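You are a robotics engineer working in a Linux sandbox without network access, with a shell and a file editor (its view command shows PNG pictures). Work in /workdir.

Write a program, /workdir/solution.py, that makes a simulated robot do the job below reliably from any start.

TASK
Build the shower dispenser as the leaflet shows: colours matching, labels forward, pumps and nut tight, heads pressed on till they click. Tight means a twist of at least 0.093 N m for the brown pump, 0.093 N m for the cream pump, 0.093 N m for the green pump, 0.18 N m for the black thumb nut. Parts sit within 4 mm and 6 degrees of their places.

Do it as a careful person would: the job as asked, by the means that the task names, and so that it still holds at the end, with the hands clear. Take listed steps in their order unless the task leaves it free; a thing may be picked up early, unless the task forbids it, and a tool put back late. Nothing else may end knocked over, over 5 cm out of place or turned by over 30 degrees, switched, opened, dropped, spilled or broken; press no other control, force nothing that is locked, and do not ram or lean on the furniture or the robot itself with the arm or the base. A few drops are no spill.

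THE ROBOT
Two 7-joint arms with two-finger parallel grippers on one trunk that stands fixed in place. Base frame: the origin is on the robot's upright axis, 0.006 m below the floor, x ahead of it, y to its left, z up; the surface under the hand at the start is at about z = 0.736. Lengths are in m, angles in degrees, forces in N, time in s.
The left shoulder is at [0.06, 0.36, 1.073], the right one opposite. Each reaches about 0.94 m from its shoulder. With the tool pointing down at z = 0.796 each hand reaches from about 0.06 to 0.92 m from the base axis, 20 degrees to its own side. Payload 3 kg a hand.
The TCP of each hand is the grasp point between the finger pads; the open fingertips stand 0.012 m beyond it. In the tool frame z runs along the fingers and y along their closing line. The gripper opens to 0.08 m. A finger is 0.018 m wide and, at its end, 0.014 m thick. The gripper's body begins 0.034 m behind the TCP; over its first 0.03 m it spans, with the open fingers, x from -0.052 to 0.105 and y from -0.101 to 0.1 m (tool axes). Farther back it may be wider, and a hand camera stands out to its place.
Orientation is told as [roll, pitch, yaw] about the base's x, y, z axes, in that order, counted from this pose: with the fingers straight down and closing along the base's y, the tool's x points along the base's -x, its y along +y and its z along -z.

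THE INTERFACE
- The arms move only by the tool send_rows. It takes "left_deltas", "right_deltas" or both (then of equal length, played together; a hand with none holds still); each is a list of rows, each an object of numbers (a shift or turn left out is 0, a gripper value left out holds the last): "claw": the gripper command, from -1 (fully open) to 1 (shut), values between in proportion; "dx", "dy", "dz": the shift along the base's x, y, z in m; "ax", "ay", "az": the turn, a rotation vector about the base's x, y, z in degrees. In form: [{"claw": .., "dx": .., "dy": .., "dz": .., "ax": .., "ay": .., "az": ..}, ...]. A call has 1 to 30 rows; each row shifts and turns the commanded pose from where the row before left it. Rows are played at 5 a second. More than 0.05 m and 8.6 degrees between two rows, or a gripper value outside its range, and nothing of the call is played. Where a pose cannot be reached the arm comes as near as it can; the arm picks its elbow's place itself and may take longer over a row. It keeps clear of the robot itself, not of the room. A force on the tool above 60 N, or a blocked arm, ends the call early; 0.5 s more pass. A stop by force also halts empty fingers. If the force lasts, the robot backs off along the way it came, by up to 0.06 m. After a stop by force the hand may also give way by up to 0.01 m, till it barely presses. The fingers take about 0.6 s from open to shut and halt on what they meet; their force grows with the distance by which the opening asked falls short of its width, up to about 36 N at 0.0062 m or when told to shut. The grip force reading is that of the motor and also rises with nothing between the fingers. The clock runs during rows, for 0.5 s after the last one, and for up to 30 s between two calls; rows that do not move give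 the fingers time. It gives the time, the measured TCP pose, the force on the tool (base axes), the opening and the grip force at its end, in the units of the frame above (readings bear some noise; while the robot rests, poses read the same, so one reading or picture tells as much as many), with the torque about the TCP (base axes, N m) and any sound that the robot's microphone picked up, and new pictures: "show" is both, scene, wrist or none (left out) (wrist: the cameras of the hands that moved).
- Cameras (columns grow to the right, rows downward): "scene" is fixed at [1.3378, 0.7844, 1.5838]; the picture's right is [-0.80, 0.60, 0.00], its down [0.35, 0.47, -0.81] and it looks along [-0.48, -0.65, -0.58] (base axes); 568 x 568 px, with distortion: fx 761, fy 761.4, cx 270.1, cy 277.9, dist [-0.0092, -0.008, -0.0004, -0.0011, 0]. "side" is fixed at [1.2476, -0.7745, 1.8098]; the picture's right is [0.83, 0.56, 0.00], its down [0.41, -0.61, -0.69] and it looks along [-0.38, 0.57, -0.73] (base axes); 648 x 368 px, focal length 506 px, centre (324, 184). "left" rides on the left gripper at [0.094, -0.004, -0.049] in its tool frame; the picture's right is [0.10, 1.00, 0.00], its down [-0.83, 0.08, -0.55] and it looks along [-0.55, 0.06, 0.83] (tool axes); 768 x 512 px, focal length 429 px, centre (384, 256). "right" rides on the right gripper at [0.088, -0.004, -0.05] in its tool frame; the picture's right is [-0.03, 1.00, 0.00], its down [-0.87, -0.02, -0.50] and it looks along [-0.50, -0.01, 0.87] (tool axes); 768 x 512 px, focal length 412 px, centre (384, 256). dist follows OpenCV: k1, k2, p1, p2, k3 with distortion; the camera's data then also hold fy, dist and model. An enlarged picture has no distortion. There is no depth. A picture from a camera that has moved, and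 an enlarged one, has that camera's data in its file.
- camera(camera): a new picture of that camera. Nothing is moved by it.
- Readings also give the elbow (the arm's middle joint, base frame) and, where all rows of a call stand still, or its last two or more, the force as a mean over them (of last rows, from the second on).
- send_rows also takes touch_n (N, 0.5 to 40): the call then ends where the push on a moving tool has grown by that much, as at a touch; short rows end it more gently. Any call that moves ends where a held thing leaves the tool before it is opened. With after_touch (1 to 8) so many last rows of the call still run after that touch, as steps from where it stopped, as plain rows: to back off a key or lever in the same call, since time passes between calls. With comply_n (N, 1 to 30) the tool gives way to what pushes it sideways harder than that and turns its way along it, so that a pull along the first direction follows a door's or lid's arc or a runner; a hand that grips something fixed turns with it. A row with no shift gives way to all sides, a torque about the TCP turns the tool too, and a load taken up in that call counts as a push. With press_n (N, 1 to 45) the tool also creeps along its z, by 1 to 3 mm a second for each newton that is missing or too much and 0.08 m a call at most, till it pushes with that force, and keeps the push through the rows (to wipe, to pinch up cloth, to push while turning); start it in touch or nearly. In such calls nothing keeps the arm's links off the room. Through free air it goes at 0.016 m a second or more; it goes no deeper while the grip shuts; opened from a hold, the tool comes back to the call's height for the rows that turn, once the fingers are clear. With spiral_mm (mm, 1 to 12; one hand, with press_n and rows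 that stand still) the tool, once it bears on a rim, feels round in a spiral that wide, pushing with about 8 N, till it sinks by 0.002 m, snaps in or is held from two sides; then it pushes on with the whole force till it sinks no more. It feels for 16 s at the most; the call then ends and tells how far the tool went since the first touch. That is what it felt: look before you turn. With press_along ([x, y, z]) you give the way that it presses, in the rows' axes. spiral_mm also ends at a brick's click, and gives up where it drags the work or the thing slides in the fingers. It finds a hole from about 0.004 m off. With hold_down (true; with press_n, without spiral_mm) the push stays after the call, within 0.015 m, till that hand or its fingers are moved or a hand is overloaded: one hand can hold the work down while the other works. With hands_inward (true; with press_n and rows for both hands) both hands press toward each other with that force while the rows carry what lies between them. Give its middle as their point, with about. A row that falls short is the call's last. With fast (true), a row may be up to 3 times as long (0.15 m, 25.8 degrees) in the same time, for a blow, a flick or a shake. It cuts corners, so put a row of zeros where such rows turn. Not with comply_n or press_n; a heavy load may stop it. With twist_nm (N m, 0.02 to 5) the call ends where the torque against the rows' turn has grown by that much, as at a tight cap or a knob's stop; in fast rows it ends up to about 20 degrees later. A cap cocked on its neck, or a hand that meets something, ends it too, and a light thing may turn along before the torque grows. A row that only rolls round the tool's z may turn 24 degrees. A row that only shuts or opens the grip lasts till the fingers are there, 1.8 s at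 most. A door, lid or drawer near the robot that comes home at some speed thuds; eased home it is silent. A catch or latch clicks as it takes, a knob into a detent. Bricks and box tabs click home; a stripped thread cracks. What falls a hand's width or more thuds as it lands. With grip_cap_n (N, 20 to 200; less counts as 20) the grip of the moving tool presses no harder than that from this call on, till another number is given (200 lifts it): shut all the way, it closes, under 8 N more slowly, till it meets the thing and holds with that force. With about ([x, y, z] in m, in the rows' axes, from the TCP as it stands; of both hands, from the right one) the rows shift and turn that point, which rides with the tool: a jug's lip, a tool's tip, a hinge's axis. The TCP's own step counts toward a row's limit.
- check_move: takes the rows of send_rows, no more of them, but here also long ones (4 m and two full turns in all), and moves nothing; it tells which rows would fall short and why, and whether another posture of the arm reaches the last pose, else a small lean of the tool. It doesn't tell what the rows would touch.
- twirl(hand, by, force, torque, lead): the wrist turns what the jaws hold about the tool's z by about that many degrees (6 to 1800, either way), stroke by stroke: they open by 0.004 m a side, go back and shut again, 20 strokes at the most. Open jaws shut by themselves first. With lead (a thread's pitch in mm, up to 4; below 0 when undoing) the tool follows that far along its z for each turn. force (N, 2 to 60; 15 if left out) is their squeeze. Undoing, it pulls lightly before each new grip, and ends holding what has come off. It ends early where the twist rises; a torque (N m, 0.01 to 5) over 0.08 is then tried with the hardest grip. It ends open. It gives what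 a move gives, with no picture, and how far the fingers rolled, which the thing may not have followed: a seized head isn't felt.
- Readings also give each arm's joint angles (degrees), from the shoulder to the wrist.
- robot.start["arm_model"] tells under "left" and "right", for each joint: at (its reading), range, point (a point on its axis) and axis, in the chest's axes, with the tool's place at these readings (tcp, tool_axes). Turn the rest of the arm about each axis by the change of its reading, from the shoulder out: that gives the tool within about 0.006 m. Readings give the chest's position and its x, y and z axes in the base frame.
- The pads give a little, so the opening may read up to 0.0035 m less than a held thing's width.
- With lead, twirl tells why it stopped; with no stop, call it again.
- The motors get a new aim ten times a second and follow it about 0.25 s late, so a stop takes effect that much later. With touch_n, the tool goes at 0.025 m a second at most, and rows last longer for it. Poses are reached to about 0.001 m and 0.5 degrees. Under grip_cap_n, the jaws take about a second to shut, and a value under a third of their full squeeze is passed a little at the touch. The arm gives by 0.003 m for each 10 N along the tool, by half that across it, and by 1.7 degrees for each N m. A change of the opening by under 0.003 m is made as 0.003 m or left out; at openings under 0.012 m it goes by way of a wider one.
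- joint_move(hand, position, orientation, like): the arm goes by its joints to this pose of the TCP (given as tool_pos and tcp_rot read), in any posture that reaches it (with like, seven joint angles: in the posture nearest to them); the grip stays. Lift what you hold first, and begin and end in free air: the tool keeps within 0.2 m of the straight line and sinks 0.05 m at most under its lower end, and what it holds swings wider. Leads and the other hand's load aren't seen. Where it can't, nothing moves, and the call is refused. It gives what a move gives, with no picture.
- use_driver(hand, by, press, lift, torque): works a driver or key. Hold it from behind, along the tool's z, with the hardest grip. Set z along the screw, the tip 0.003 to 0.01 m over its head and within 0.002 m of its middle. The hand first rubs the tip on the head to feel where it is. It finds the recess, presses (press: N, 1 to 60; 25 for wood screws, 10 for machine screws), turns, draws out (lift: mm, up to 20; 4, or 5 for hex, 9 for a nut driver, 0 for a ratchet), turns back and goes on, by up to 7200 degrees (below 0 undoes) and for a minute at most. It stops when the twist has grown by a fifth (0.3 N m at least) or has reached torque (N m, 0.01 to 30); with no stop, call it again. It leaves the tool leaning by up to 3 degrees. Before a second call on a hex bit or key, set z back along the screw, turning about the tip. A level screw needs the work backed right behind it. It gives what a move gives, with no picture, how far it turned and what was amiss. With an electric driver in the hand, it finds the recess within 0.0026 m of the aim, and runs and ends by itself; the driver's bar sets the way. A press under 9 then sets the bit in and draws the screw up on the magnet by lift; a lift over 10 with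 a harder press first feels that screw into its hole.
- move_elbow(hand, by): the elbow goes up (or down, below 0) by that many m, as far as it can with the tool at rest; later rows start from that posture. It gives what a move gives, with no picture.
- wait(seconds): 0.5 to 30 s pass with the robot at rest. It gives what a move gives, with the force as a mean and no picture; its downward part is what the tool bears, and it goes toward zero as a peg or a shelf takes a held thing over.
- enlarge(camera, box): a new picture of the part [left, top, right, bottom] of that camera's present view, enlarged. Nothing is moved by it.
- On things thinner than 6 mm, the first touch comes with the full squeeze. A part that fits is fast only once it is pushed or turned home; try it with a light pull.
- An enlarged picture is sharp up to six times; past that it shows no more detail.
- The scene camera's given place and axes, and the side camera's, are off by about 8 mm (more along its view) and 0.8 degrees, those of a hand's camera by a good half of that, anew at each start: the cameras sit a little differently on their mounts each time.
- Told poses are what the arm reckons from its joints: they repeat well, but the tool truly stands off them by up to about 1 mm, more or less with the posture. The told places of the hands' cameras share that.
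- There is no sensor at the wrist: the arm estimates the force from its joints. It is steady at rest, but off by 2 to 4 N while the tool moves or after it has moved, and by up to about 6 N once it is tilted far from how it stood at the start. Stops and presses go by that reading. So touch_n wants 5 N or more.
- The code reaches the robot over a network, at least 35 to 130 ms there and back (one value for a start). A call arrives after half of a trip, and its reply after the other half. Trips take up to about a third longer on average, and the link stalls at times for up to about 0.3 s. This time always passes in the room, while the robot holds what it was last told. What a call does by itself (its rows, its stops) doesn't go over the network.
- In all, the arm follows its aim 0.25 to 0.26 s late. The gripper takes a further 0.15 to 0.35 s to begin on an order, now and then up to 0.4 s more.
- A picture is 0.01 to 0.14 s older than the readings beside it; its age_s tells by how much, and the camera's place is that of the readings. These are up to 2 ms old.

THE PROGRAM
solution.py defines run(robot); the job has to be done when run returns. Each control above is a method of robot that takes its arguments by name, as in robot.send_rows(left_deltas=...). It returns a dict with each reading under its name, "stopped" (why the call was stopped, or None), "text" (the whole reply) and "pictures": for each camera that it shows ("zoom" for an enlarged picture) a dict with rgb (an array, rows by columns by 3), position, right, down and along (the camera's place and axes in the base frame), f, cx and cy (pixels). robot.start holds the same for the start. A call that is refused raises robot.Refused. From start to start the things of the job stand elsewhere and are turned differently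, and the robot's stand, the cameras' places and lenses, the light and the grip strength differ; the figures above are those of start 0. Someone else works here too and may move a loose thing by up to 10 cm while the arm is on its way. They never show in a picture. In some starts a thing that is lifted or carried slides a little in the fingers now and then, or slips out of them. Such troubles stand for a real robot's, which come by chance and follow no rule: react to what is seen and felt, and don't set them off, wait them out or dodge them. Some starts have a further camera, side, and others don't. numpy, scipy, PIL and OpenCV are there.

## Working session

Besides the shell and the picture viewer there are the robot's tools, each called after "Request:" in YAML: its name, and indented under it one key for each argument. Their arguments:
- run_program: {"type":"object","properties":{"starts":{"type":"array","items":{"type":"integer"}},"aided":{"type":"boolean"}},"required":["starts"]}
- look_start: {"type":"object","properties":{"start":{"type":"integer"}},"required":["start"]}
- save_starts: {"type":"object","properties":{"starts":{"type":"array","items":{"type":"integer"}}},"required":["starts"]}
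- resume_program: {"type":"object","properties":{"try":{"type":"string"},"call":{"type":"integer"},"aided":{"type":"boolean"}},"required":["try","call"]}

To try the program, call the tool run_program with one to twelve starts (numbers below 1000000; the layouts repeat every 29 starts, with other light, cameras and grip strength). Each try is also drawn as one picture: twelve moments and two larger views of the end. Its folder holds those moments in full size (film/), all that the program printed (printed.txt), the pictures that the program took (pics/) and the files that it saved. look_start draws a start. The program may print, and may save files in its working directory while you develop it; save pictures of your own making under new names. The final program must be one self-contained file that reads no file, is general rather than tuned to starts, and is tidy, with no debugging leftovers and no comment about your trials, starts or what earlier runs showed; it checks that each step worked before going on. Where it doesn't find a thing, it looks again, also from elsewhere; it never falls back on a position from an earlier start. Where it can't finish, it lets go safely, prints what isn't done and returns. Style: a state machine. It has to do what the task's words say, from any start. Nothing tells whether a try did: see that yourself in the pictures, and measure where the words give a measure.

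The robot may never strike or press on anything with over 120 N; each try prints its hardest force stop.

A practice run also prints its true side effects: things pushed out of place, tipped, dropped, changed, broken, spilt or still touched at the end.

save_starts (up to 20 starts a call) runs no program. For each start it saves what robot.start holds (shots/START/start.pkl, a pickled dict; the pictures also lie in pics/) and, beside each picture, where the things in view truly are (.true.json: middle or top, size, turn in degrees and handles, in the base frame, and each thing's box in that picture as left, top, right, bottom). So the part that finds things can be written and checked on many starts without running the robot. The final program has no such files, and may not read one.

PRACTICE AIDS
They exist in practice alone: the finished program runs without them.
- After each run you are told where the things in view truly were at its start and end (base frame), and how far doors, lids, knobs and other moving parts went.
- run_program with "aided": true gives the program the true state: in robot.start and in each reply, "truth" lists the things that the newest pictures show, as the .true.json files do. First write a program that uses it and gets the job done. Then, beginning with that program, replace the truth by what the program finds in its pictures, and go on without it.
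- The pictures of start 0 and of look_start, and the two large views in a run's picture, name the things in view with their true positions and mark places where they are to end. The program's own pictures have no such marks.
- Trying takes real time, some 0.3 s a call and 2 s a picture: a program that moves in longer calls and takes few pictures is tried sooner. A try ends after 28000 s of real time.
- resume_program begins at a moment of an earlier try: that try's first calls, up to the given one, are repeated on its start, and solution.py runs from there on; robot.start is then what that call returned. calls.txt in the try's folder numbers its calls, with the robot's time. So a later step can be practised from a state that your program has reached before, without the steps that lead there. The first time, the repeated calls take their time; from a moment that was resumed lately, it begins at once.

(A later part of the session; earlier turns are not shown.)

```bash
cd /workdir; cat src/e_arm.py
```

```text
from d_scene import *
# ---------------------------------------------------------------- the arms

TOOL_DOWN = np.diag([-1.0, 1.0, -1.0])
WIDEST = 0.08


class Trouble(Exception):
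    """A step did not work out; the state machine decides how to go on."""


def balls(radius, xs, ys, zs):
    centres = box(xs, ys, zs)
    return np.c_[centres, np.full(len(centres), radius)] * MM


# Balls (x, y, z, radius) that fill one finger, counted from its pad, and the gripper's body, in tool axes.
FINGER = np.vstack([balls(3, (-6.3, 0, 6.3), (3, 7.3, 11.7), (9.3, 3, -3)), balls(7, (-4, 4), [17.3], [-28])]
                   + [balls(4.5, (-5.5, 0, 5.5), [y], [z]) for y, z in ((12, -9), (15.5, -15), (19, -21))])
PALM = np.vstack([balls(10, (-9, 9), np.linspace(-89, 89, 15), [-44]), balls(22, [0], np.linspace(-80, 80, 11), [-60]),
                  balls(28, [0], np.linspace(-76, 76, 7), (-84, -106)), balls(9, [-44], (-9, 9), (-56, -67, -78)),
                  balls(25, [100], [0], [-68])]
                 + [balls(11, [x], [0], [z]) for x, z in ((38, -92), (53, -86), (68, -80))])
WRIST = np.vstack([balls(47, [0], [0], (-145, -170, -195, -220)), balls(25, (-15, 15), (50, 78), [-137]),
                   balls(20, (-26, 26), (-15, 15), [-128]), balls(15, [0], (-58, -82), [-124])])


def pads(width):
    return [(FINGER + [0, width / 2, 0, 0]) * [1, side, 1, 1] for side in (-1, 1)]


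def tool_room(tools, widths, obstacles):
    """The gap between the gripper, at each of these poses, and the obstacles."""
    room = np.full(len(tools), Obstacles.FAR)
    groups = [(PALM, 0, 1.5 * MM), (FINGER, 1, 0), (FINGER * [1, -1, 1, 1], -1, 0), (WRIST, 0, 4 * MM)]
    for group, side, allowance in groups:
        hopeful = room > -2 * MM
        places = (tools @ shift(np.multiply.outer(widths, side * Y / 2)))[hopeful]
        room[hopeful] = np.minimum(room[hopeful], obstacles.gaps(apply(places, group[:, :3]), group[:, 3] + allowance))
    return room


def enlarged(robot, camera, place, points):
    """A picture from the camera at that place, enlarged to show these points."""
    first = robot.start["pictures"][camera]
    size = np.array(first["rgb"].shape[1::-1])
    local = apply(inverse(place), points)
    pixels = np.clip([first["cx"], first["cy"]] + first["f"] * local[:, :2] / np.maximum(local[:, 2:], 0.01), 0, size)
    half = size / 2 * np.clip(((np.ptp(pixels, axis=0) + 30) / size).max(), 0.2, 1)
    middle = np.clip((pixels.min(0) + pixels.max(0)) / 2, half, size - half)
    return robot.enlarge(camera=camera, box=np.r_[middle - half, middle + half].round().tolist())["pictures"]["zoom"]


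class Balls:
    """The robot's arms, for what they hide from the fixed cameras."""

    def __init__(self, hands):
        self.centres, self.radii = [], []
        for hand in hands:
            tool = np.vstack(pads(hand.width) + [PALM, WRIST])
            self.centres += [*hand.chain.limbs(hand.posture)[0], *apply(hand.pose, tool[:, :3])]
            self.radii += [*hand.chain.limb_radii, *tool[:, 3]]

    def hides(self, points, eye, swell):
        sight, centres = points - eye, self.centres - eye
        along = unit(sight) @ centres.T
        near = norm(centres) ** 2 - along ** 2 < (np.array(self.radii) + swell / 2) ** 2
        return (near & (along < norm(sight)[:, None])).any(1)


class Chain:
    """The kinematics of one arm, for many postures at once."""

    def __init__(self, model, chest):
        self.at = np.radians(model["at"])
        self.low, self.high = np.radians(model["range"]).T
        self.points, self.axes = apply(chest, model["point"]), unit(model["axis"]) @ chest[:3, :3].T
        self.tool = chest @ pose(Rotation.from_matrix(np.transpose(model["tool_axes"])).as_matrix(), model["tcp"])
        self.twists = np.zeros((7, 4, 4))
        self.twists[:, :3, :3] = np.cross(np.eye(3), self.axes[:, None])
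        self.twists[:, :3, 3] = np.cross(self.points, self.axes)
        self.squares = self.twists @ self.twists
        self.rest = np.radians([0, 20, 0, 95, 0, 70, -45])
        shoulder, upper, elbow, wrist = self.points[1:5]
        forearm = self.axes[4] * np.sign(self.axes[4] @ (wrist - elbow))
        limbs = [(1, shoulder + k * (upper - shoulder), 0.08 - 0.03 * k) for k in (0, 0.25, 0.5, 0.75)]
        limbs += [(3, elbow + k * self.axes[3], 0.057) for k in (-0.06, -0.02, 0.02, 0.06)]
        limbs += [(3, wrist - k * forearm, 0.06) for k in (0.33, 0.28, 0.23)]
        limbs += [(joint, (elbow + end) / 2, 0.057)
                  for joint, end in ((2, upper + 0.25 * (shoulder - upper)), (3, wrist - 0.3 * forearm))]
        limbs += [(4, wrist + k * self.axes[5], 0.052) for k in (-0.012, 0.02, 0.052, 0.084)]
        limbs += [(4, wrist - back * forearm + k * self.axes[5], 0.045)
                  for back, k in ((0.18, 0.05), (0.13, 0.075), (0.07, 0.085))]
        self.limb_joints, self.limb_centres, self.limb_radii = (np.array(column) for column in zip(*limbs))

    def links(self, postures):
        change = (np.atleast_2d(postures) - self.at)[..., None, None]
        links = np.eye(4) + np.sin(change) * self.twists + (1 - np.cos(change)) * self.squares
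        for joint in range(1, 7):
            links[:, joint] = links[:, joint - 1] @ links[:, joint]
        return links

    def forward(self, postures):
        return self.links(postures)[:, -1] @ self.tool

    def limbs(self, postures):
        links = self.links(postures)[:, self.limb_joints]
        return (links[..., :3, :3] @ self.limb_centres[..., None])[..., 0] + links[..., :3, 3]

    def jacobian(self, postures):
        links = self.links(postures)
        tools = links[:, -1] @ self.tool
        axes = np.einsum("njab,jb->nja", links[..., :3, :3], self.axes)
        points = np.einsum("njab,jb->nja", links[..., :3, :3], self.points) + links[..., :3, 3]
        return tools, np.concatenate([np.cross(axes, tools[:, None, :3, 3] - points), axes], 2).transpose(0, 2, 1)

    def solve(self, goals, postures, rounds=12, liking=None):
        """Postures near the given ones (drawn towards liking) for these tool poses, and which are reached."""
        postures = np.array(np.broadcast_to(postures, (len(goals), 7)))
        for k in range(rounds):
            tools, jacobian = self.jacobian(postures)
            error = difference(tools, goals)[..., None]
            drift = np.zeros_like(postures)
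            if liking is not None and k < rounds - 6:
                drift = (liking - postures) * [0, 0.2, 0.4, 0.1, 0.25, 0.1, 0]
                drift += 0.8 * (np.clip(postures, self.low + 0.4, self.high - 0.4) - postures)
            elif np.abs(error).max(initial=0) < 1e-4:
                break
            back = jacobian.transpose(0, 2, 1)
            step = drift + (back @ np.linalg.solve(jacobian @ back + 4e-4 * np.eye(6),
                                                   error - jacobian @ drift[..., None]))[..., 0]
            step *= 0.5 / np.maximum(np.abs(step).max(1, keepdims=True), 0.5)
            postures = np.clip(postures + step, self.low + 0.06, self.high - 0.06)
        return postures, norm(error[..., 0]) < 1e-3

    def postures_for(self, goals, swivel=0.0):
        """A natural posture for each tool pose, with the elbow swung out by about swivel radians."""
        seeds = np.tile(self.rest, (len(goals), 1))
        wrists = goals[:, :3, 3] - 0.2 * goals[:, :3, 2] - self.points[0]
        seeds[:, 0] = np.radians(heading(wrists)) * self.axes[0, 2] - 0.8 * swivel
        seeds[:, 2] = swivel
        tools, jacobian = self.jacobian(seeds)
        local = np.swapaxes(tools[:, :3, :3], 1, 2) @ goals[:, :3, :3]
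        roll = np.arctan2(local[:, 1, 0] - local[:, 0, 1], local[:, 0, 0] + local[:, 1, 1])
        seeds[:, 6] += roll * (jacobian[:, 3:, 6] * tools[:, :3, 2]).sum(1)
        return self.solve(goals, seeds, 22, seeds)

    def strain(self, postures):
        """How awkward postures are: 0 for easy ones, above 1 near a joint's stop or a singularity."""
        postures = np.atleast_2d(postures)
        jacobian = self.jacobian(postures)[1] * np.array([1, 1, 1, 0.4, 0.4, 0.4])[:, None]
        agility = np.sqrt(np.abs(np.linalg.eigvalsh(jacobian @ jacobian.transpose(0, 2, 1))[:, 0]))
        spare = np.minimum(postures - self.low, self.high - postures).min(1)
        stretched = np.clip((0.75 - postures[:, 3]) / 0.17, 0, None)
        return (0.025 / (agility + 1e-6)) ** 2 + (0.1 / np.maximum(spare, 1e-3)) ** 2 + stretched ** 2


class Hand:
    """One arm with its gripper and camera."""

    def __init__(self, robot, name, scene):
        start = robot.start
        self.robot, self.name, self.scene, self.other = robot, name, scene, None
        self.chain = Chain(start["arm_model"][name], pose(np.transpose(start["chest axes"]), start["chest position"]))
        self.load, self.hold = None, None
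        self.note(start)
        self.lens = inverse(self.pose) @ View(start["pictures"][name]).told
        self.mount = Mount()
        self.berth = pose(TOOL_DOWN, self.chain.points[0] * [1, 1.65, 1] + [0.33, 0, 0.12])
        self.random = np.random.default_rng(0)

    # -- calls

    def note(self, reply):
        def read(key):
            return np.array(reply[f"{self.name}_{key}"], float)

        self.pose = pose(Rotation.from_euler("xyz", read("tcp_rot"), degrees=True).as_matrix() @ TOOL_DOWN,
                         read("tool_pos"))
        self.posture, self.force = np.radians(read("joint angles")), read("ft_force")
        self.width, self.torque = float(read("gripper_width")), read("ft_torque")
        self.stopped, self.text = reply["stopped"], reply["text"]
        if self.load:
            self.load.pose = self.pose @ self.hold

    def rows(self, steps, claw=None, **options):
        """Plays steps (a shift and a rotation vector each) in one call."""
        rows = [dict(zip(("dx", "dy", "dz", "ax", "ay", "az"), map(float, np.r_[s[:3], np.degrees(s[3:])])))
                for s in steps]
        if claw is not None:
            rows[0]["claw"] = float(np.clip(claw, -1, 1))
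        self.note(self.robot.send_rows(**{f"{self.name}_deltas": rows}, **options))

    def slide(self, goal, pace=0.02, **options):
        """Goes straight to a pose, pace metres a row. Tells whether it went all the way."""
        step = difference(self.pose, goal)
        count = len(line(self.pose, goal, pace, 7))
        for done in range(0, count, 30):
            self.rows([step / count] * min(30, count - done), **options)
            if self.stopped:
                return False
        return True

    def jaws(self, width, **options):
        self.rows(np.zeros((2, 6)), claw=1 - 2 * width / WIDEST, **options)

    def swing_to(self, posture, goal=None):
        goal = self.chain.forward(posture)[0] if goal is None else goal
        angles = Rotation.from_matrix(goal[:3, :3] @ TOOL_DOWN).as_euler("xyz", degrees=True)
        try:
            self.note(self.robot.joint_move(hand=self.name, position=goal[:3, 3].tolist(),
                                            orientation=angles.tolist(), like=np.degrees(posture).tolist()))
        except self.robot.Refused as refusal:
            raise Trouble(f"the {self.name} arm refused a move: {refusal}") from None
        if self.stopped:
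            raise Trouble(f"the {self.name} arm was stopped: {self.stopped}")

    def picture(self, points=None):
        """A view from the hand's camera, enlarged to show these points if any are given."""
        if points is None:
            picture = self.robot.camera(camera=self.name)["pictures"][self.name]
        else:
            picture = enlarged(self.robot, self.name, self.camera, points)
        return self.scene.balance(View(picture, self.mount, self.pose, self.width))

    # -- room

    @property
    def camera(self):
        return self.pose @ self.lens @ self.mount.pose

    def bulk(self, postures):
        """Balls that fill the whole arm at these postures: their centres and radii."""
        tool = np.vstack([WRIST[:4], balls(50, [0], (-65, 0, 65), [-80]), balls(35, [90], [0], [-72]),
                          balls(35, [0], (-35, 35), [-15])])
        centres = np.concatenate([self.chain.limbs(postures), apply(self.chain.forward(postures), tool[:, :3])], 1)
        return centres, np.r_[self.chain.limb_radii, tool[:, 3]]

    def limb_room(self, postures, obstacles):
        return obstacles.gaps(self.chain.limbs(postures)[:, 2:], self.chain.limb_radii[2:] + 3 * MM)

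    def room(self, postures, obstacles):
        """The gap that the arm and its load leave to the obstacles and to the other arm."""
        tools = self.chain.forward(postures)
        room = np.minimum(tool_room(tools, self.width, obstacles), self.limb_room(postures, obstacles))
        if self.load:
            skin = self.load.shape.skin
            room = np.minimum(room, obstacles.gaps(apply(tools @ self.hold, skin[::len(skin) // 150 + 1]), 0.0))
        (mine, radii), (theirs, others) = self.bulk(postures), self.other.bulk(self.other.posture)
        apart = norm(mine[:, :, None] - theirs[0]) - radii[:, None] - others
        return np.minimum(room, apart.min((1, 2)) - 0.03)

    def near(self, tools):
        return norm(tools[:, :3, 3] - 0.207 * tools[:, :3, 2] - self.chain.points[0]) < 0.81

    def reach(self, tools, obstacles):
        """For each tool pose, a posture whose limbs are clear, and its cost: infinite where there is none."""
        postures, costs = np.tile(self.chain.rest, (len(tools), 1)), np.full(len(tools), np.inf)
        hopeful = self.near(tools)
        cramped = np.zeros(len(tools), bool)
        for swivel in (0.0, -0.9, 0.9, -0.45, 0.45, -1.6, 1.6):
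            todo = np.flatnonzero((hopeful if abs(swivel) in (0, 0.9) else cramped) & (costs > 0.7))
            if len(todo):
                found, reached = self.chain.postures_for(tools[todo], swivel)
                strain, room = self.chain.strain(found), self.limb_room(found, obstacles)
                cost = strain + 0.1 * abs(swivel) + 0.05 * found[:, 4] ** 2 + 2.5 * (1 - room / Obstacles.FAR) ** 2
                cramped[todo] |= reached & (room < Obstacles.FAR)
                better = reached & (strain < 1.2) & (room > 3 * MM) & (cost < costs[todo])
                postures[todo[better]], costs[todo[better]] = found[better], cost[better]
        return postures, costs

    def reach_along(self, tools, ways, obstacles):
        """Like reach(), where the arm must also go each of these ways. Gives the postures at the first way's end."""
        postures, costs = self.reach(tools, obstacles)
        able, ends = np.flatnonzero(np.isfinite(costs)), postures.copy()
        for way in ways[::-1] if len(able) else ():
            moved = postures[able]
            for offset in along(np.broadcast_to(way, (len(tools),) + way.shape[-2:])[able], 0.04)[1:]:
                moved, reached = self.chain.solve(shift(offset) @ tools[able], moved)
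                easy = reached & (self.chain.strain(moved) < 1.5) & (self.limb_room(moved, obstacles) > 3 * MM)
                costs[able[~easy]] = np.inf
            ends[able] = moved
        return ends, costs

    # -- travel

    def route(self, target, obstacles):
        """Postures to swing through, in turn, to reach the target posture with nothing in the way."""
        ends = np.array([self.posture, target])
        end_room, tools = self.room(ends, obstacles), self.chain.forward(ends)

        def clear(a, b):
            way = np.linspace(a, b, int(np.abs(b - a) @ [0.8, 0.8, 0.7, 0.6, 0.3, 0.3, 0.15] / 0.025) + 2)
            from_ends = np.abs(way[:, None] - ends).max(2)
            needed = np.minimum((end_room - 2 * MM + 0.05 * from_ends).min(1), 0.9 * Obstacles.FAR)
            return all((self.room(way[k::4], obstacles) >= needed[k::4]).all() for k in (2, 0, 1, 3) if k < len(way))

        if clear(*ends):
            return [target]
        for height in tools[:, 2, 3].max() + np.array([0.0, 0.05, 0.12, 0.2, 0.3]):
            raised = tools.copy()
            raised[:, 2, 3] = height
            first, second = self.chain.solve(raised, ends)[0]
            for stops in ([first], [second], [first, second]):
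                if all(clear(a, b) for a, b in zip([ends[0]] + stops, stops + [target])):
                    return stops + [target]
        trees = [[(ends[0], [])], [(ends[1], [])]]
        for attempt in range(240):
            grown, waiting = trees[attempt % 2], trees[1 - attempt % 2]
            stop = ends[0] + self.random.random(7) * (ends[1] - ends[0]) + self.random.normal(size=7) * 0.3
            stop[1] -= 0.4 * self.random.random()
            stop = np.clip(stop, self.chain.low + 0.2, self.chain.high - 0.2)
            parent, trail = min(grown, key=lambda node: norm(node[0] - stop))
            if stop[3] > 0.6 and clear(parent, stop):
                grown.append((stop, trail + [stop]))
                partner, rest = min(waiting, key=lambda node: norm(node[0] - stop))
                if clear(stop, partner):
                    stops = trail + [stop] + rest[::-1]
                    return (stops[::-1] if attempt % 2 else stops) + [target]
        raise Trouble(f"the {self.name} arm finds no clear way")

    def travel(self, target, goal=None):
        """Takes the arm through free air to a posture, whose tool pose is goal."""
        if goal is not self.berth and not self.other.load:
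            self.other.park()
        legs, last = [], self.posture
        for stop in self.route(target, self.scene.obstacles(without=[self.load])):
            count = int((np.abs(stop - last) / [0.8, 0.8, 0.8, 0.8, 1.0, 1.0, 2.5]).max()) + 1
            legs += list(np.linspace(last, stop, count + 1)[1:])
            last = stop
        for leg in legs[:-1]:
            self.swing_to(leg)
        self.swing_to(target, goal)

    def choose(self, tools, costs, margin=0.015):
        """The best of these tool poses to go to: its whole cost, its posture and the pose; or None."""
        obstacles = self.scene.obstacles(without=[self.load])
        keep = np.flatnonzero(np.isfinite(costs) & self.near(tools))
        keep = keep[np.argsort(costs[keep])[:400]]
        keep = keep[tool_room(tools[keep], self.width, obstacles) > margin]
        postures, strain = self.reach(tools[keep], obstacles)
        total = costs[keep] + strain + 0.12 * np.abs(postures - self.posture).max(1, initial=0)
        if not np.isfinite(total).any():
            return None
        return total.min(), postures[total.argmin()], tools[keep[total.argmin()]]

    def aims(self, eyes, target):
        """Tool poses that point the camera from each eye at the target, rolled in twelve ways, and their costs."""
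        cameras = frame(target - np.atleast_2d(eyes), [0.6, 0.79, 0.1], eyes)[:, None] @ turn(Z, np.arange(0, 360, 30))
        tools = cameras @ inverse(self.lens @ self.mount.pose)
        lean = angle(tools[..., :3, 2], -Z)
        return tools, np.where(lean < 75, (lean / 70) ** 2, np.inf)

    @property
    def parked(self):
        return norm(self.pose[:3, 3] - self.berth[:3, 3]) < 0.02

    def park(self):
        """Takes the arm up and to its own side, out of the other's way."""
        if not self.parked:
            self.travel(self.chain.postures_for(self.berth[None])[0][0], self.berth)
```

```bash
cd /workdir; cat src/f_plan.py
```

```text
from e_arm import *
# ---------------------------------------------------------------- planning

ANY_LEAN = np.arange(-170, 181, 10)
LEAST_GAP = 0.6 * MM
# How high over its seat a part starts its way down, and how far the tool may lean from its axis then.
RISE = {"bottle": 0.055, "pump": 0.085, "plate": 0.045, "nut": 0.032, "head": 0.036}
SEAT_LEAN = {"bottle": 25, "pump": 100, "plate": 22, "nut": 7, "head": 13}


def hold(point, width, cost, closings=ALL_ROUND, leans=ANY_LEAN, backs=(3,), rolls=(0,), cants=(0,)):
    """Ways to take a part at a point (mm, degrees). The tool is turned round the part's axis, canted towards one
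    finger, leant round its closing line, rolled round its own axis, and kept so far back."""
    closing, lean, back, roll, cant = np.array(list(itertools.product(closings, leans, backs, rolls, cants)), float).T
    poses = turn(Z, closing) @ turn(X, cant) @ turn(Y, lean) @ pose(TOOL_DOWN) @ turn(Z, roll)
    return np.array(point), poses @ shift(np.outer(-back * MM, Z)), width, cost + 0.03 * np.abs(back - backs[0])


HOLDS = {
    "bottle": [hold((0, 0, MOUTH), 21.6, 0, leans=(0, -10, 10, -20, 20), backs=(2, 4)),
               hold((0, 0, SHOULDER), 45, 0.5, SQUARE, np.arange(-30, 31, 10), (-8, 0)),
               *(hold((0, 0, z), 45, cost, SQUARE, np.arange(-130, 131, 10), (4, 14, 22))
                 for z, cost in ((25, 1), (42, 0.7), (60, 0.7)))],
    "pump": [hold((0, 0, COLLAR / 2), 29.7, 0, backs=(2, 5)),
             *(hold((0, 0, COLLAR / 2), width, cost, leans=(-90, 90), backs=[back], rolls=(-roll, roll))
               for roll, width, back, cost in ((90, COLLAR, 20, 1.5), (70, 24.5, 20, 2.5), (50, 29, 20, 2.5),
                                               (20, 33, 9, 1.5))),
             *(hold((0, 0, z), width, cost) for z, width, cost in
               ((29, 13.1, 1.2), (37, 6.3, 1.2), (42, 6.3, 1.5), (-12, 11.3, 0.8), (-16, 11.3, 1.2),
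                (-38, 3.8, 2), (-50, 3.8, 2.3), (-62, 3.8, 2.6)))],
    "plate": [hold((x, LIP_Y, LIP), 2, (x / 55) ** 2, (0, 180), np.arange(-40, 41, 5), (0, 1, 2, 3))
              for x in (0, -31, 31, -55, 55)],
    "nut": [hold((0, 0, 9.6), 23.2, 0, backs=(4, 6)), hold((0, 0, 13), 23.2, 0.3, backs=(4, 6)),
            hold((0, 0, 13), 23.2, 1.2, leans=np.arange(-50, 51, 5), backs=[10])],
    "head": [*(hold((0, 0, z), 24.1, cost, backs=(5, 2, 7)) for z, cost in ((HEAD / 2, 0), (14, 0.3), (3, 0.6))),
             hold((0, 0, 14), 24.1, 1.2, leans=np.arange(-50, 51, 5), backs=[10]),
             hold((0, 0, HEAD / 2), 28, 2, backs=[7], cants=(-22, 22)),
             hold((0, -25, 14), 6.3, 1.5, (90, 270), backs=(2, 5)),
             hold((0, -13.5, 10), 51, 1.2, (0, 180, -12, 12, 168, 192), backs=(3, 7), cants=(0, -22, 22))],
}


@dataclass
class Grips:
    """Poses of the tool in a part's own frame, each with its width and cost."""
    poses: np.ndarray
    widths: np.ndarray
    costs: np.ndarray

    def __getitem__(self, index):
        return Grips(self.poses[index], self.widths[index], self.costs[index])

    @property
    def leans(self):
        return angle(self.poses[..., :3, 2], -Z)


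@dataclass
class Move:
    """One way to take a part and set it down. The ways are offsets of the tool from where it grips or lets go."""
    hand: Hand
    grip: Grips
    cost: float
    pick_posture: np.ndarray
    opening: float = 0.0
    way_in: np.ndarray = None
    way_out: np.ndarray = None
    purpose: str = None
    goal: np.ndarray = None
    way_down: np.ndarray = None
    way_back: np.ndarray = None
    place_posture: np.ndarray = None


@cache
def grips_of(kind, shape, scale):
    found = [(shift(point * scale) @ poses, np.full(len(poses), width * scale), costs)
             for point, poses, width, costs in HOLDS[kind]]
    grips = Grips(*map(np.concatenate, zip(*found)))
    return grips[tool_room(grips.poses, grips.widths + 2 * MM, Obstacles(shape.skin)) > LEAST_GAP]


def way_room(tools, widths, ways, obstacles):
    """The least gap that the gripper leaves on a way from each pose."""
    room, widths = np.full(len(tools), Obstacles.FAR), np.broadcast_to(widths, len(tools))
    for offset in along(ways):
        hopeful = room > LEAST_GAP
        moved = (shift(offset) @ tools)[hopeful]
        room[hopeful] = np.minimum(room[hopeful], tool_room(moved, widths[hopeful], obstacles))
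    return room


def ways_back(tools, widths, obstacles):
    """For each pose, a clear way between it and free air for the open gripper, and the gap on that way."""
    back = -tools[:, :3, 2]
    ways, room = np.zeros((len(tools), 1, 3)), np.zeros(len(tools))
    for direction in (back, back * 0 + Z, unit(back * [1, 1, 0.15])):
        todo = room <= LEAST_GAP
        ways[todo, 0] = 0.05 * direction[todo]
        room[todo] = way_room(tools[todo], np.broadcast_to(widths, len(tools))[todo], ways[todo], obstacles)
    return ways, room


def tightness(room):
    return np.where(room > LEAST_GAP, 1.5 * np.exp(-room / (2.5 * MM)), np.inf)


class Planner:
    """Finds a hand, a grip and clear ways to bring one part nearer to its seat."""

    def __init__(self, scene, hands, part, place=None, others=None):
        self.scene, self.hands, self.part = scene, hands, part
        self.others = others or scene.obstacles(without=[part])
        self.holder = next((hand for hand in hands if hand.load is part and place is None), None)
        self.place, self.supposed = part.pose if place is None else place, place is not None
        if part.round and 20 < tilt(self.place) < 160 and not self.holder:
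            self.place = frame(self.place[:3, 2], Z, self.place[:3, 3])

    # -- taking the part

    @cached_property
    def everything(self):
        return Obstacles(np.vstack([self.others.points, apply(self.place, self.part.shape.skin)]), self.scene.ground)

    def gaps_along(self, way):
        skin = apply(self.place, thinned(self.part.shape.skin, 0.004))
        return self.scene.clearance(skin + along(way, 0.006)[:, None], [self.part])

    def exits(self):
        """Ways on which the part itself comes free."""
        if tilt(self.place) < 25 and self.place[2, 3] > self.scene.ground(self.place[:3, 3]) + 5 * MM \
                and self.scene.holds(self.place[:3, 3]):
            return [np.outer([0.01, RISE[self.part.kind]], unit(self.place[:3, 2] + Z))]
        ways = [np.array([0.01 * Z, 0.06 * Z])]
        if self.supposed:
            return ways
        ways += [np.array([0.01 * (Z + side), 0.05 * (Z + side)]) for side in 0.6 * compass(ALL_ROUND[::3])]
        ways += [np.array([0.004 * Z + 0.002 * side, 0.02 * Z + length * side])
                 for length in (0.06, 0.12) for side in compass(ALL_ROUND[::2])]
        exits = []
        for way in ways:
            gaps = self.gaps_along(np.vstack([way, way[-1] + 0.06 * Z]))
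            if gaps.min() > min(gaps[0], 0) - 0.5 * MM and gaps[-3:].min() > 5 * MM and gaps[5:].min() > MM:
                exits.append((norm(way[-1, :2]) - 8 * gaps.mean(), way))
        return [way for _, way in sorted(exits, key=lambda item: item[0])[:12]]

    @cached_property
    def picks(self):
        """The first halves of all moves, the cheapest first."""
        if self.holder:
            grip = Grips(inverse(self.holder.hold), self.holder.width + 2 * MM, self.holder.grip.costs)
            return [Move(self.holder, grip, 0.0, self.holder.posture)]
        grips = grips_of(self.part.kind, self.part.shape, self.scene.unit)
        grips = grips[(angle((self.place @ grips.poses)[:, :3, 2], -Z) < 72) & (grips.costs < (1 if self.supposed else 9))]
        grips = grips[tool_room(self.place @ grips.poses, grips.widths + 5 * MM, self.others) > LEAST_GAP]
        tools, count = self.place @ grips.poses, len(grips.costs)
        costs, openings, ways_in = np.full(count, np.inf), np.zeros(count), np.zeros((count, 1, 3))
        for spare, extra in ((0.012, 0), (0.005, 0.8)):
            todo = np.isinf(costs)
            openings[todo] = grips.widths[todo] + spare
            ways_in[todo], room = ways_back(tools[todo], openings[todo], self.everything)
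            costs[todo] = tightness(room) + extra
        ways_out, stuck = np.zeros((count, 2, 3)), np.isfinite(costs)
        for way in self.exits():
            ways_out[stuck] = way
            stuck[stuck] = way_room(tools[stuck], grips.widths[stuck], way, self.others) <= LEAST_GAP
        costs += grips.costs + (angle(tools[:, :3, 2], -Z) / 70) ** 2 + self.scene.dread(tools)
        keep, picks = np.flatnonzero(np.isfinite(costs) & ~stuck), []
        for hand in self.hands:
            above, strain = hand.reach_along(tools[keep], [ways_in[keep], ways_out[keep]], self.others)
            picks += [Move(hand, grips[k], costs[k] + extra, posture, openings[k], ways_in[k], ways_out[k])
                      for k, extra, posture in zip(keep, strain, above) if extra < np.inf]
        return sorted(picks, key=lambda pick: pick.cost)

    @property
    def pick_cost(self):
        return self.picks[0].cost if self.picks else np.inf

    # -- setting it down

    def cheapest(self, purpose, goals, goal_costs, rise, dislike=lambda grip: 0):
        """The cheapest move to any of the goals and that goal's number. dislike(grip) adds to a grip's cost."""
        ranked = sorted(((pick.cost + dislike(pick.grip), pick) for pick in self.picks), key=lambda item: item[0])
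        best, least, tried, way_down = (None, None), np.inf, set(), np.array([rise * Z])
        for cost, pick in ranked:
            if cost + goal_costs.min(initial=np.inf) + 0.3 + 0.03 * len(tried) >= least or len(tried) > 120:
                break
            hand, grip = pick.hand, pick.grip
            key = (hand.name, *(grip.poses[2] if self.part.round else grip.poses[:3]).round(2).ravel())
            if key in tried:
                continue
            tried.add(key)
            tools = goals @ grip.poses
            lean = angle(tools[:, :3, 2], -Z)
            total = cost + goal_costs + (lean / 90) ** 2
            keep = np.flatnonzero((lean < 102) & hand.near(tools) & (total < least))
            keep = keep[tool_room(tools[keep], grip.widths + 8 * MM, self.others) > LEAST_GAP]
            keep = keep[np.argsort(total[keep])[:80]]
            ways, room = ways_back(tools[keep], grip.widths + 8 * MM, self.others)
            room = np.minimum(room, way_room(tools[keep], grip.widths, way_down, self.others))
            keep, ways, room = (values[room > LEAST_GAP] for values in (keep, ways, room))
            above, strain = hand.reach_along(tools[keep], [way_down, ways], self.others)
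            total = total[keep] + tightness(room) + strain + self.scene.dread(tools[keep])
            total += 0.08 * np.abs(above - pick.pick_posture).max(1, initial=0)
            if total.min(initial=np.inf) < least:
                k, least = total.argmin(), total.min()
                best = replace(pick, cost=least, purpose=purpose, goal=goals[keep[k]], way_down=way_down,
                               way_back=ways[k], place_posture=above[k]), keep[k]
        return best

    def leading_on(self, purpose, goals, rests, costs, rise, sequel):
        """A cheap move to one of the goals, such that sequel() finds a next move from where the part then rests."""
        for _ in range(2 if self.supposed else 5):
            move, k = self.cheapest(purpose, goals, costs, rise)
            if not move or sequel(Planner(self.scene, self.hands, self.part, rests[k], self.others)):
                return move
            apart = difference(rests, rests[k])
            alike = (norm(apart[:, 3:]) < 0.8) | (self.part.round and tilt(rests[k]) < 20)
            costs = costs + np.where(alike & (norm(apart[:, :3]) < 0.04), np.inf, 0.3 * alike)
        return None

    def to_seat(self):
        part = self.part
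        seat = shift(Z * PERCH[part.kind] * self.scene.unit * (part.kind == "pump")) @ self.scene.seat(part)
        goals = seat @ turn(Z, np.arange(0, 360, 15) if part.round else [0])

        def dislike(grip):
            weak = grip.costs > (0.9 if part.kind in ("bottle", "plate") else 0.5)
            askew = part.kind == "head" and abs(grip.poses[1, 1]) > 0.3
            return np.inf if grip.leans > SEAT_LEAN[part.kind] or weak or askew else grip.leans / 60

        return self.cheapest("seat", goals, np.zeros(len(goals)), RISE[part.kind], dislike)[0]

    def to_rack(self):
        holes = self.scene.at(RACK_HOLES)
        depths = np.outer(np.r_[np.arange(-65, -12, 4), 8], Z) * self.scene.unit
        holes = holes[self.scene.clearance(holes[:, None] + depths, [self.part, self.scene.fixture]) > 6 * MM]
        drop, spin, hole = box((0, 8, 22), np.arange(0, 360, 20), range(len(holes))).reshape(-1, 3).T
        rests = shift(holes[hole.astype(int)]) @ turn(Z, spin)
        goals = shift(np.outer(drop * MM, Z)) @ rests
        return self.leading_on("rack", goals, rests, drop / 20, RISE["pump"], Planner.to_seat)

    def spot_costs(self, points, radius=0.02):
        """How unfit places are for the part: too near other things, or too far from the arms that need it."""
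        def apart(height):
            standing = self.others.points[self.others.points[:, 2] > self.scene.fixture.pose[2, 3] + height]
            return cKDTree(thinned(standing[:, :2], 0.003)).query(points[:, :2])[0]

        def stretch(hands):
            return np.min([norm((points - hand.chain.points[0])[:, :2]) for hand in hands], axis=0)

        room = apart(MM) - radius
        takers = {pick.hand for pick in self.picks if pick.cost < self.pick_cost + 2} or self.hands
        builder = min(self.hands, key=lambda hand: norm(hand.chain.points[0] - self.scene.holder.middle))
        return (2 * np.exp(-room / 0.02) + 3 * np.exp(-apart(0.035) / 0.05)
                + sum(15 * np.clip(stretch(hands) - 0.73, 0, None) for hands in (takers, [builder])))

    def spots(self, radius):
        """Free places on the board, with their costs."""
        inset = radius / MM + 10
        cells = self.scene.at(box(np.arange(BOARD_X[0] + inset, BOARD_X[1] - inset, 10),
                                  np.arange(BOARD_Y[0] + inset, BOARD_Y[1] - inset, 10), [0]))
        costs, found = self.spot_costs(cells, radius) + 0.2 * self.scene.random.random(len(cells)), []
        for _ in range(7):
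            found.append((cells[costs.argmin()], costs.min()))
            costs[norm(cells - found[-1][0]) < 0.06] = np.inf
        return found

    def to_spot(self, up, sequel):
        """A move that sets the part on a free spot, with this direction of its own upward."""
        shape, goals, rests, costs = self.part.shape, [], [], []
        spins, now = turn(Z, ALL_ROUND[::3]), self.place[2, :3]
        lie = swing(up, Z) @ shift(-shape.middle)
        slants = [slant for slant in (0, 10, 20) if slant == 0 or (angle(now, up) > 50 and self.part.kind != "bottle")]
        for spot, cost in self.spots(min(norm(apply(lie, shape.corners)[:, :2]).max(), 0.042)):
            for slant, drop in itertools.product(slants, (0, 0.005)):
                leaning = turn(lie[:3, :3] @ np.cross(now, up) + 1e-9 * X, slant) @ lie
                rest, goal = (shift(spot + Z * (rise - apply(way, shape.corners)[:, 2].min())) @ spins @ way
                              for way, rise in ((lie, 0), (leaning, drop)))
                skins = apply(rest, thinned(shape.skin, 0.006))
                free = np.minimum(*(self.others.gaps(skins + rise * Z, 0.0) for rise in (0.012, 0.04))) > 0.0105
                goals, rests = goals + list(goal[free]), rests + list(rest[free])
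                costs += [cost + 80 * drop + slant / 30] * free.sum()
        return self.leading_on("spot", *map(np.array, (goals, rests, costs)), 0.04, sequel) if goals else None

    def to_stand(self):
        """A move after which the part stands ready for its seat."""
        return self.to_rack() if self.part.kind == "pump" else self.to_spot(Z, Planner.to_seat)

    def onward(self):
        return self.to_seat() or self.to_stand()

    def aside(self, sequel=onward):
        """A move that lays the part on a free spot: much as it lies now, or on its side if it is upside down."""
        now = self.place[2, :3]
        sides = compass(np.array({"bottle": SQUARE, "head": (14, 166)}.get(self.part.kind, ALL_ROUND[::3])))
        if self.part.kind == "plate" or (tilt(self.place) < 45 and self.part.kind != "pump"):
            return self.to_spot(Z, sequel)
        if self.part.round and 20 < tilt(self.place) < 160:
            return self.to_spot(unit(now * [1, 1, 0]), sequel)
        nearest = sides[np.argsort(angle(sides, now))[:1 + (tilt(self.place) > 150)]]
        return next(filter(None, (self.to_spot(side, sequel) for side in nearest)), None)

    def drag(self):
        """A move that presses on the part with shut fingers and draws it to where it is easier to take."""
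        skin, centre = apply(self.place, self.part.shape.skin), apply(self.place, self.part.core)
        tops = thinned(skin[np.argsort(-skin[:, 2])], [0.014, 0.014, 9])
        leans = np.concatenate([turn(Y, (0, -20, 20, 30, 40)), turn(X, (-20, 20))])
        turns = (turn(Z, ALL_ROUND[::2])[:, None] @ leans @ pose(TOOL_DOWN)).reshape(-1, 4, 4)
        tips = np.c_[-np.sign(turns[:, 2, :2].round(2)) * [0.008, 0.013], np.full(len(turns), 0.012)]
        tools = (shift(tops + 3 * MM * Z)[:, None] @ turns @ shift(-tips)).reshape(-1, 4, 4)
        costs = np.add.outer(norm((tops - centre)[:, :2]) / 0.02, angle(turns[:, :3, 2], -Z) / 40).ravel()
        way_in, moves = np.array([0.04 * Z]), []
        keep = np.any([hand.near(tools) for hand in self.hands], axis=0)
        keep &= self.scene.random.random(len(keep)) * keep.sum() < 2000
        keep[keep] = way_room(tools[keep], 0.0, way_in, self.everything) > LEAST_GAP
        keep[keep] = np.min([hand.reach(tools[keep], self.others)[1] for hand in self.hands], axis=0) < np.inf
        tools, costs = tools[keep], costs[keep] + self.scene.dread(tools[keep])
        ways = np.concatenate([length * compass(ALL_ROUND) for length in (0.03, 0.06, 0.1, 0.16)])[:, None]
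        gains = np.subtract(*np.split(self.spot_costs(centre + np.vstack([0 * Z, ways[:, 0]])), [1]))
        for k in np.argsort(3 * norm(ways[:, 0]) - gains) if len(tools) else ():
            way, gaps, options = ways[k], self.gaps_along(ways[k] + 0.3 * MM * Z), []
            if gaps.min() < min(gaps[0], 0) - MM:
                continue
            keep = np.flatnonzero(way_room(tools, 0.0, way, self.others) > 2 * MM)
            keep = keep[np.argsort(costs[keep])[:100]]
            for hand in self.hands:
                above, strain = hand.reach_along(tools[keep], [way_in, way], self.others)
                options += [Move(hand, Grips(inverse(self.place) @ tool, 0.0, 0.0), cost, posture, 0.0, way_in, way, "drag")
                            for tool, cost, posture in zip(tools[keep], costs[keep] + strain, above) if cost < np.inf]
            if options:
                moves.append((gains[k], min(options, key=lambda move: move.cost)))
                if Planner(self.scene, self.hands, self.part, shift(way[0]) @ self.place, self.others).picks:
                    return moves[-1][1]
            if len(moves) > 11:
                break
        return moves[0][1] if moves and moves[0][0] > 0.1 else None

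    def anywhere(self):
        """Any move that takes the part to where there is more room, or nearer to the arms."""
        move = self.aside(bool) or self.to_spot(self.place[2, :3], bool)
        if self.holder:
            return move
        before, after = self.spot_costs(apply(np.array([self.place, move.goal if move else self.place]), self.part.core))
        return move if after < before - 0.5 else self.drag() or move

    def best(self, due=True):
        """The move that brings the part nearest to its seat, but into it only if it is due; or None."""
        direct = self.to_seat() if due and self.part.faced else None
        return direct or self.to_stand() or self.aside() or self.anywhere()


def boxed_in(scene, hands, part):
    """Whether a part will be much harder to take once the parts before it are in their seats."""
    earlier = {other: scene.seat(other) for other in scene.parts.values()
               if STEPS.index(other.kind) <= STEPS.index(part.kind) and other is not part}
    if part.kind == STEPS[0] or norm(part.centre - scene.holder.middle) > 0.3:
        return False
    later = Planner(scene.supposing(earlier), hands, part).pick_cost
    return later > 2.5 and later >= Planner(scene.supposing(dict.fromkeys(earlier)), hands, part).pick_cost + 1


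def hindrance(scene, hands, part):
    """A loose part that keeps this one from being taken and can be taken itself, or None."""
    near = [other for other in scene.loose() if other is not part and norm(other.centre - part.centre) < 0.25]
    gone = dict.fromkeys(near)
    if Planner(scene.supposing(gone), hands, part).picks:
        for other in sorted(near, key=lambda other: -norm(other.centre - part.centre)):
            del gone[other]
            if not Planner(scene.supposing(gone), hands, part).picks:
                if Planner(scene, hands, other).picks:
                    return other
                gone[other] = None
    return None
```

```bash
cd /workdir; cat src/g_job.py; cat dev/harness.py; ps aux | grep python | head; grep -v "^ " /tmp/o1 /tmp/o2 | cut -c1-150 | tail -70
```

```text
from f_plan import *
# ---------------------------------------------------------------- the job

STEPS = ("bottle", "pump", "plate", "nut", "head")


class Eyes:
    """Takes the cameras to where they see what is wanted."""

    def __init__(self, robot, scene, hands):
        self.robot, self.scene, self.hands = robot, scene, hands
        self.fixed = {}

    def survey(self, board):
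        """Views of the board from above, by both hands."""
        views = []
        board = board if board[1, 0] > 0 else board @ turn(Z, 180)
        for hand, side in zip(self.hands, (1, -1)):
            for x, y in ((0.36, 0.17), (0.12, 0.17), (0.12, -0.15), (0.36, -0.15)):
                offsets = box((0, 0.07 * side, 0.14 * side), (0, 0.06, 0.12), [0])
                tools, costs = hand.aims(apply(board, offsets + [x * side, y, 0.42]), apply(board, 0.9 * x * side * X))
                costs = costs + 8 * norm(offsets)[:, None] + 0.5 * np.abs(tools[..., :3, 0] @ board[:3, 0])
                choice = hand.choose(tools.reshape(-1, 4, 4), costs.ravel())
                if choice:
                    hand.travel(*choice[1:])
                    views.append(hand.picture())
            hand.park()
        return views

    def calibrate_fixed(self):
        for name in ("scene", "side"):
            if name in self.robot.start["pictures"]:
                first = self.robot.start["pictures"][name]
                height, width = first["rgb"].shape[:2]
                view = View(self.robot.enlarge(camera=name, box=[0, 0, width, height])["pictures"]["zoom"])
                view.blinds = [Balls(self.hands)]
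                calibrate(self.scene.fixture, [view], [], (35, 25, 18, 12, 8, 5, 4))
                if agreement(self.scene.fixture, [view], reach=4 * MM) > 0.55:
                    self.fixed[name] = self.scene.balance(view)
        return list(self.fixed.values())

    def from_afar(self, points):
        """Enlarged views of these points from the fixed cameras that can see them."""
        views, blinds = [], [Balls(self.hands)]
        for name, whole in self.fixed.items():
            whole.blinds = blinds
            if whole.sees(points, self.scene.furniture).mean() > 0.15:
                views.append(View(enlarged(self.robot, name, whole.pose, points), whole.mount))
                views[-1].blinds = blinds
        return [self.scene.balance(view) for view in views]

    def go_to_see(self, target, directions, costs, distances=(0.22, 0.3, 0.4), subject=None, hands=None):
        """Points a hand's camera at the target from one of these directions. Gives that hand, or None."""
        others = self.scene.bodies([subject])
        eyes = (target + np.multiply.outer(distances, directions)).reshape(-1, 3)
        costs = np.add.outer(3 * np.array(distances), costs).ravel()
        clear = np.array([not any(body.hides(target[None], eye, 3 * MM)[0] for body in others) for eye in eyes])
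        choices = []
        for hand in (hands or self.hands) if clear.any() else ():
            tools, leans = hand.aims(eyes[clear], target)
            choice = hand.choose(tools.reshape(-1, 4, 4), (0.5 * leans + costs[clear, None]).ravel())
            if choice:
                choices.append((choice[0] + 0.3 * hand.parked, hand, choice[1:]))
        if not choices:
            return None
        _, hand, goal = min(choices, key=lambda choice: choice[0])
        hand.travel(*goal)
        return hand


def bearings(headings, slants):
    """Directions with these headings, so many degrees off the vertical; and both angles for each."""
    heading_, slant, _ = box(headings, slants, [0]).T
    return compass(heading_) * np.sin(np.radians(slant))[:, None] + np.outer(np.cos(np.radians(slant)), Z), heading_, slant


class Job:
    """The state machine. Each state is a method that does one thing, checks it and returns the next state."""

    def __init__(self, robot):
        self.robot, self.scene = robot, Scene()
        self.hands = [Hand(robot, name, self.scene) for name in HANDS]
        self.hands[0].other, self.hands[1].other = self.hands[::-1]
        self.eyes = Eyes(robot, self.scene, self.hands)
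        self.done, self.part, self.move = set(), None, None

    def survey(self):
        scene = self.scene
        board = find_board([View(picture) for picture in self.robot.start["pictures"].values()])
        for hand in self.hands:
            hand.slide(shift(Z * (1.15 - hand.pose[2, 3])) @ hand.pose, 0.04, claw=-0.25)
        for hand in self.hands:
            hand.park()
        views = self.eyes.survey(board)
        scene.furnish(*find_fixture(board, views))
        views = [scene.balance(view) for view in views]
        afar = self.eyes.calibrate_fixed()
        scene.furniture += filter(None, [find_leaflet(scene.table, views + afar), find_basket(scene.table, views + afar)])
        for part in scene.parts.values():
            scene.find(part, views)
        self.grips = {part.kind: grips_of(part, scene.unit) for part in scene.parts.values() if part.colour not in COLOURS[1:]}
"""dev only: logging wrapper round the robot, checkpoints, overlays"""
import numpy; numpy.set_printoptions(suppress=True,legacy='1.25',linewidth=200)
import pickle,time,json,os,re,sys,cv2,numpy as np
class Logged:
    def __init__(s,robot):
        s.r=robot; s.start=robot.start; s.Refused=robot.Refused; s.n=0; s.truth={t['name']:t for t in robot.start.get('truth',[])}
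    def __getstate__(s): return {'start':s.start,'n':s.n,'truth':s.truth}
    def __setstate__(s,d): s.__dict__.update(d)
    def __getattr__(s,name):
        if name.startswith('_') or name=='r': raise AttributeError(name)
        def call(**k):
            s.n+=1
            r=getattr(s.r,name)(**k)
            s.truth.update({t['name']:t for t in r.get('truth') or []})
            h=k.get('hand') or ('left' if 'left_deltas' in k else 'right' if 'right_deltas' in k else None)
            if h and (name!='joint_move' or r['stopped']):
                rows=k.get(h+'_deltas',[]); d=[round(1000*sum(x.get(a,0) for x in rows),1) for a in ('dx','dy','dz')]
                opt={a:b for a,b in k.items() if not a.endswith('deltas') and a not in('hand','like','position','orientation')}
                if rows and 'claw' in rows[0]: opt['w']=round(40*(1-rows[0]['claw']),1)
                extra=[l for l in r['text'].splitlines() if l.strip() and not re.match(r'(left|right|stopped|clock|chest|truth|Played \d+ of|played)',l)]
                print(f"   #{s.n} {h[0]} {name[:5]} {d if any(d) else ''} {opt or ''} z {r[h+'_tool_pos'][2]:.4f} F {r[h+'_ft_force']} Tz {r[h+'_ft_torque'][2]} w {1000*r[h+'_gripper_width']:.1f} g {r[h+'_grip_force']} {'STOP '+re.sub(r'; the commanded.*|stopped in | \(.* hand\)','',r['stopped']).replace('the force on the tool changed by as much as was asked','touch') if r['stopped'] else ''} | {' '.join(extra)[:260]}".replace("'",''),flush=True)
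            return r
        return call
def overlay(ns,name,view,bodies,others=None):
    img=view.rgb.copy()
    for b in bodies:
        if b.pose is None: continue
        t=ns['Trace'](b,view,bodies if others is None else others,4000)
        for p in view.project(ns['apply'](b.pose,b.shape.points[t.index]))[0]: cv2.circle(img,tuple(np.round(p*8).astype(int).tolist()),7,(255,0,255),-1,cv2.LINE_AA,3)
    os.makedirs('ov',exist_ok=True); cv2.imwrite(f'ov/{name}.jpg',img[...,::-1],[cv2.IMWRITE_JPEG_QUALITY,92])
def checkpoint(job,tag):
    pickle.dump(job,open(f'ck_{job.robot.n}.pkl','wb')); print('CHECKPOINT',job.robot.n,tag,flush=True)
def restore(robot,path):
    job=pickle.load(open(path,'rb')); job.robot.r=robot; job.robot.Refused=robot.Refused
    r=robot.wait(seconds=0.5); job.robot.n+=1
    for h in job.hands: h.note(r)
    return job

def quiet():
    sys.stdout=open('log.txt','w',buffering=1)
agent     5135  0.0  0.0   4320  2644 ?        S    15:35   0:00 grep python
/tmp/o1:3 67s !bpu:RDRAG90/2.7 !ghe:RDRAG19/1.5 !ghe:Rr20/1.6 cpu:R100/3.9 bpu:Rr90/2.7 bpu:R90/3.3 gpu:Rk50/4.3
/tmp/o1:4 89s !che:Lr20/2.4 !spl:RDRAG19/1.5(13s) bbo:Rr100/4.0 bbo:Lr70/3.9 gpu:L70/4.0 bpu:Lr80/1.6 cpu:Lk70/4.6 ghe:Lr140/1.4 ghe:Lr120/2.3 ghe:Lr8
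/tmp/o1:5 65s !bpu:Lk70/2.1 !cpu:Lr90/2.2 !che:FAIL(12,0) cbo:Lr90/3.9 ghe:Rr0/0.9 bhe:Rr20/1.2
/tmp/o1:6 63s !che:Rr0/1.8 !bnu:FAIL(12,0) gpu:R40/4.4 cpu:Rr100/1.7 bpu:Rr90/3.5 bhe:Lr5/7.3
/tmp/o2:19 58s !cpu:Rk90/5.8 cbo:Lr110/1.5 cbo:Lr80/2.9 bpu:Rr90/4.1 ghe:Rr10/1.1
/tmp/o2:21 71s !bnu:Rr35/4.0 cpu:Lk90/5.4 gpu:Rr90/4.0 gpu:R50/3.1 bpu:Rr90/4.5 bhe:Lr10/4.5 che:Rr30/2.3
/tmp/o2:22 57s !bhe:Rr0/1.5 bbo:Rr80/3.4 bpu:L80/4.6 cpu:Lk90/2.9 gpu:Lk60/2.4 bnu:Lr35/7.6 che:Lr20/4.4
/tmp/o2:26 54s !bnu:Rr35/2.8 bpu:R90/3.5 gpu:Rr100/2.7 cpu:Rk80/3.4 ghe:Rr5/2.6 bhe:Rr0/3.0
/tmp/o2:28 75s !cpu:Lk70/4.3 !spl:RDRAG27/0.8 bpu:Rk90/6.6 gpu:Lk90/5.6 spl:Rr25/3.8 che:Lr10/2.3 ghe:Lr10/2.6 bhe:Lr10/4.1
```

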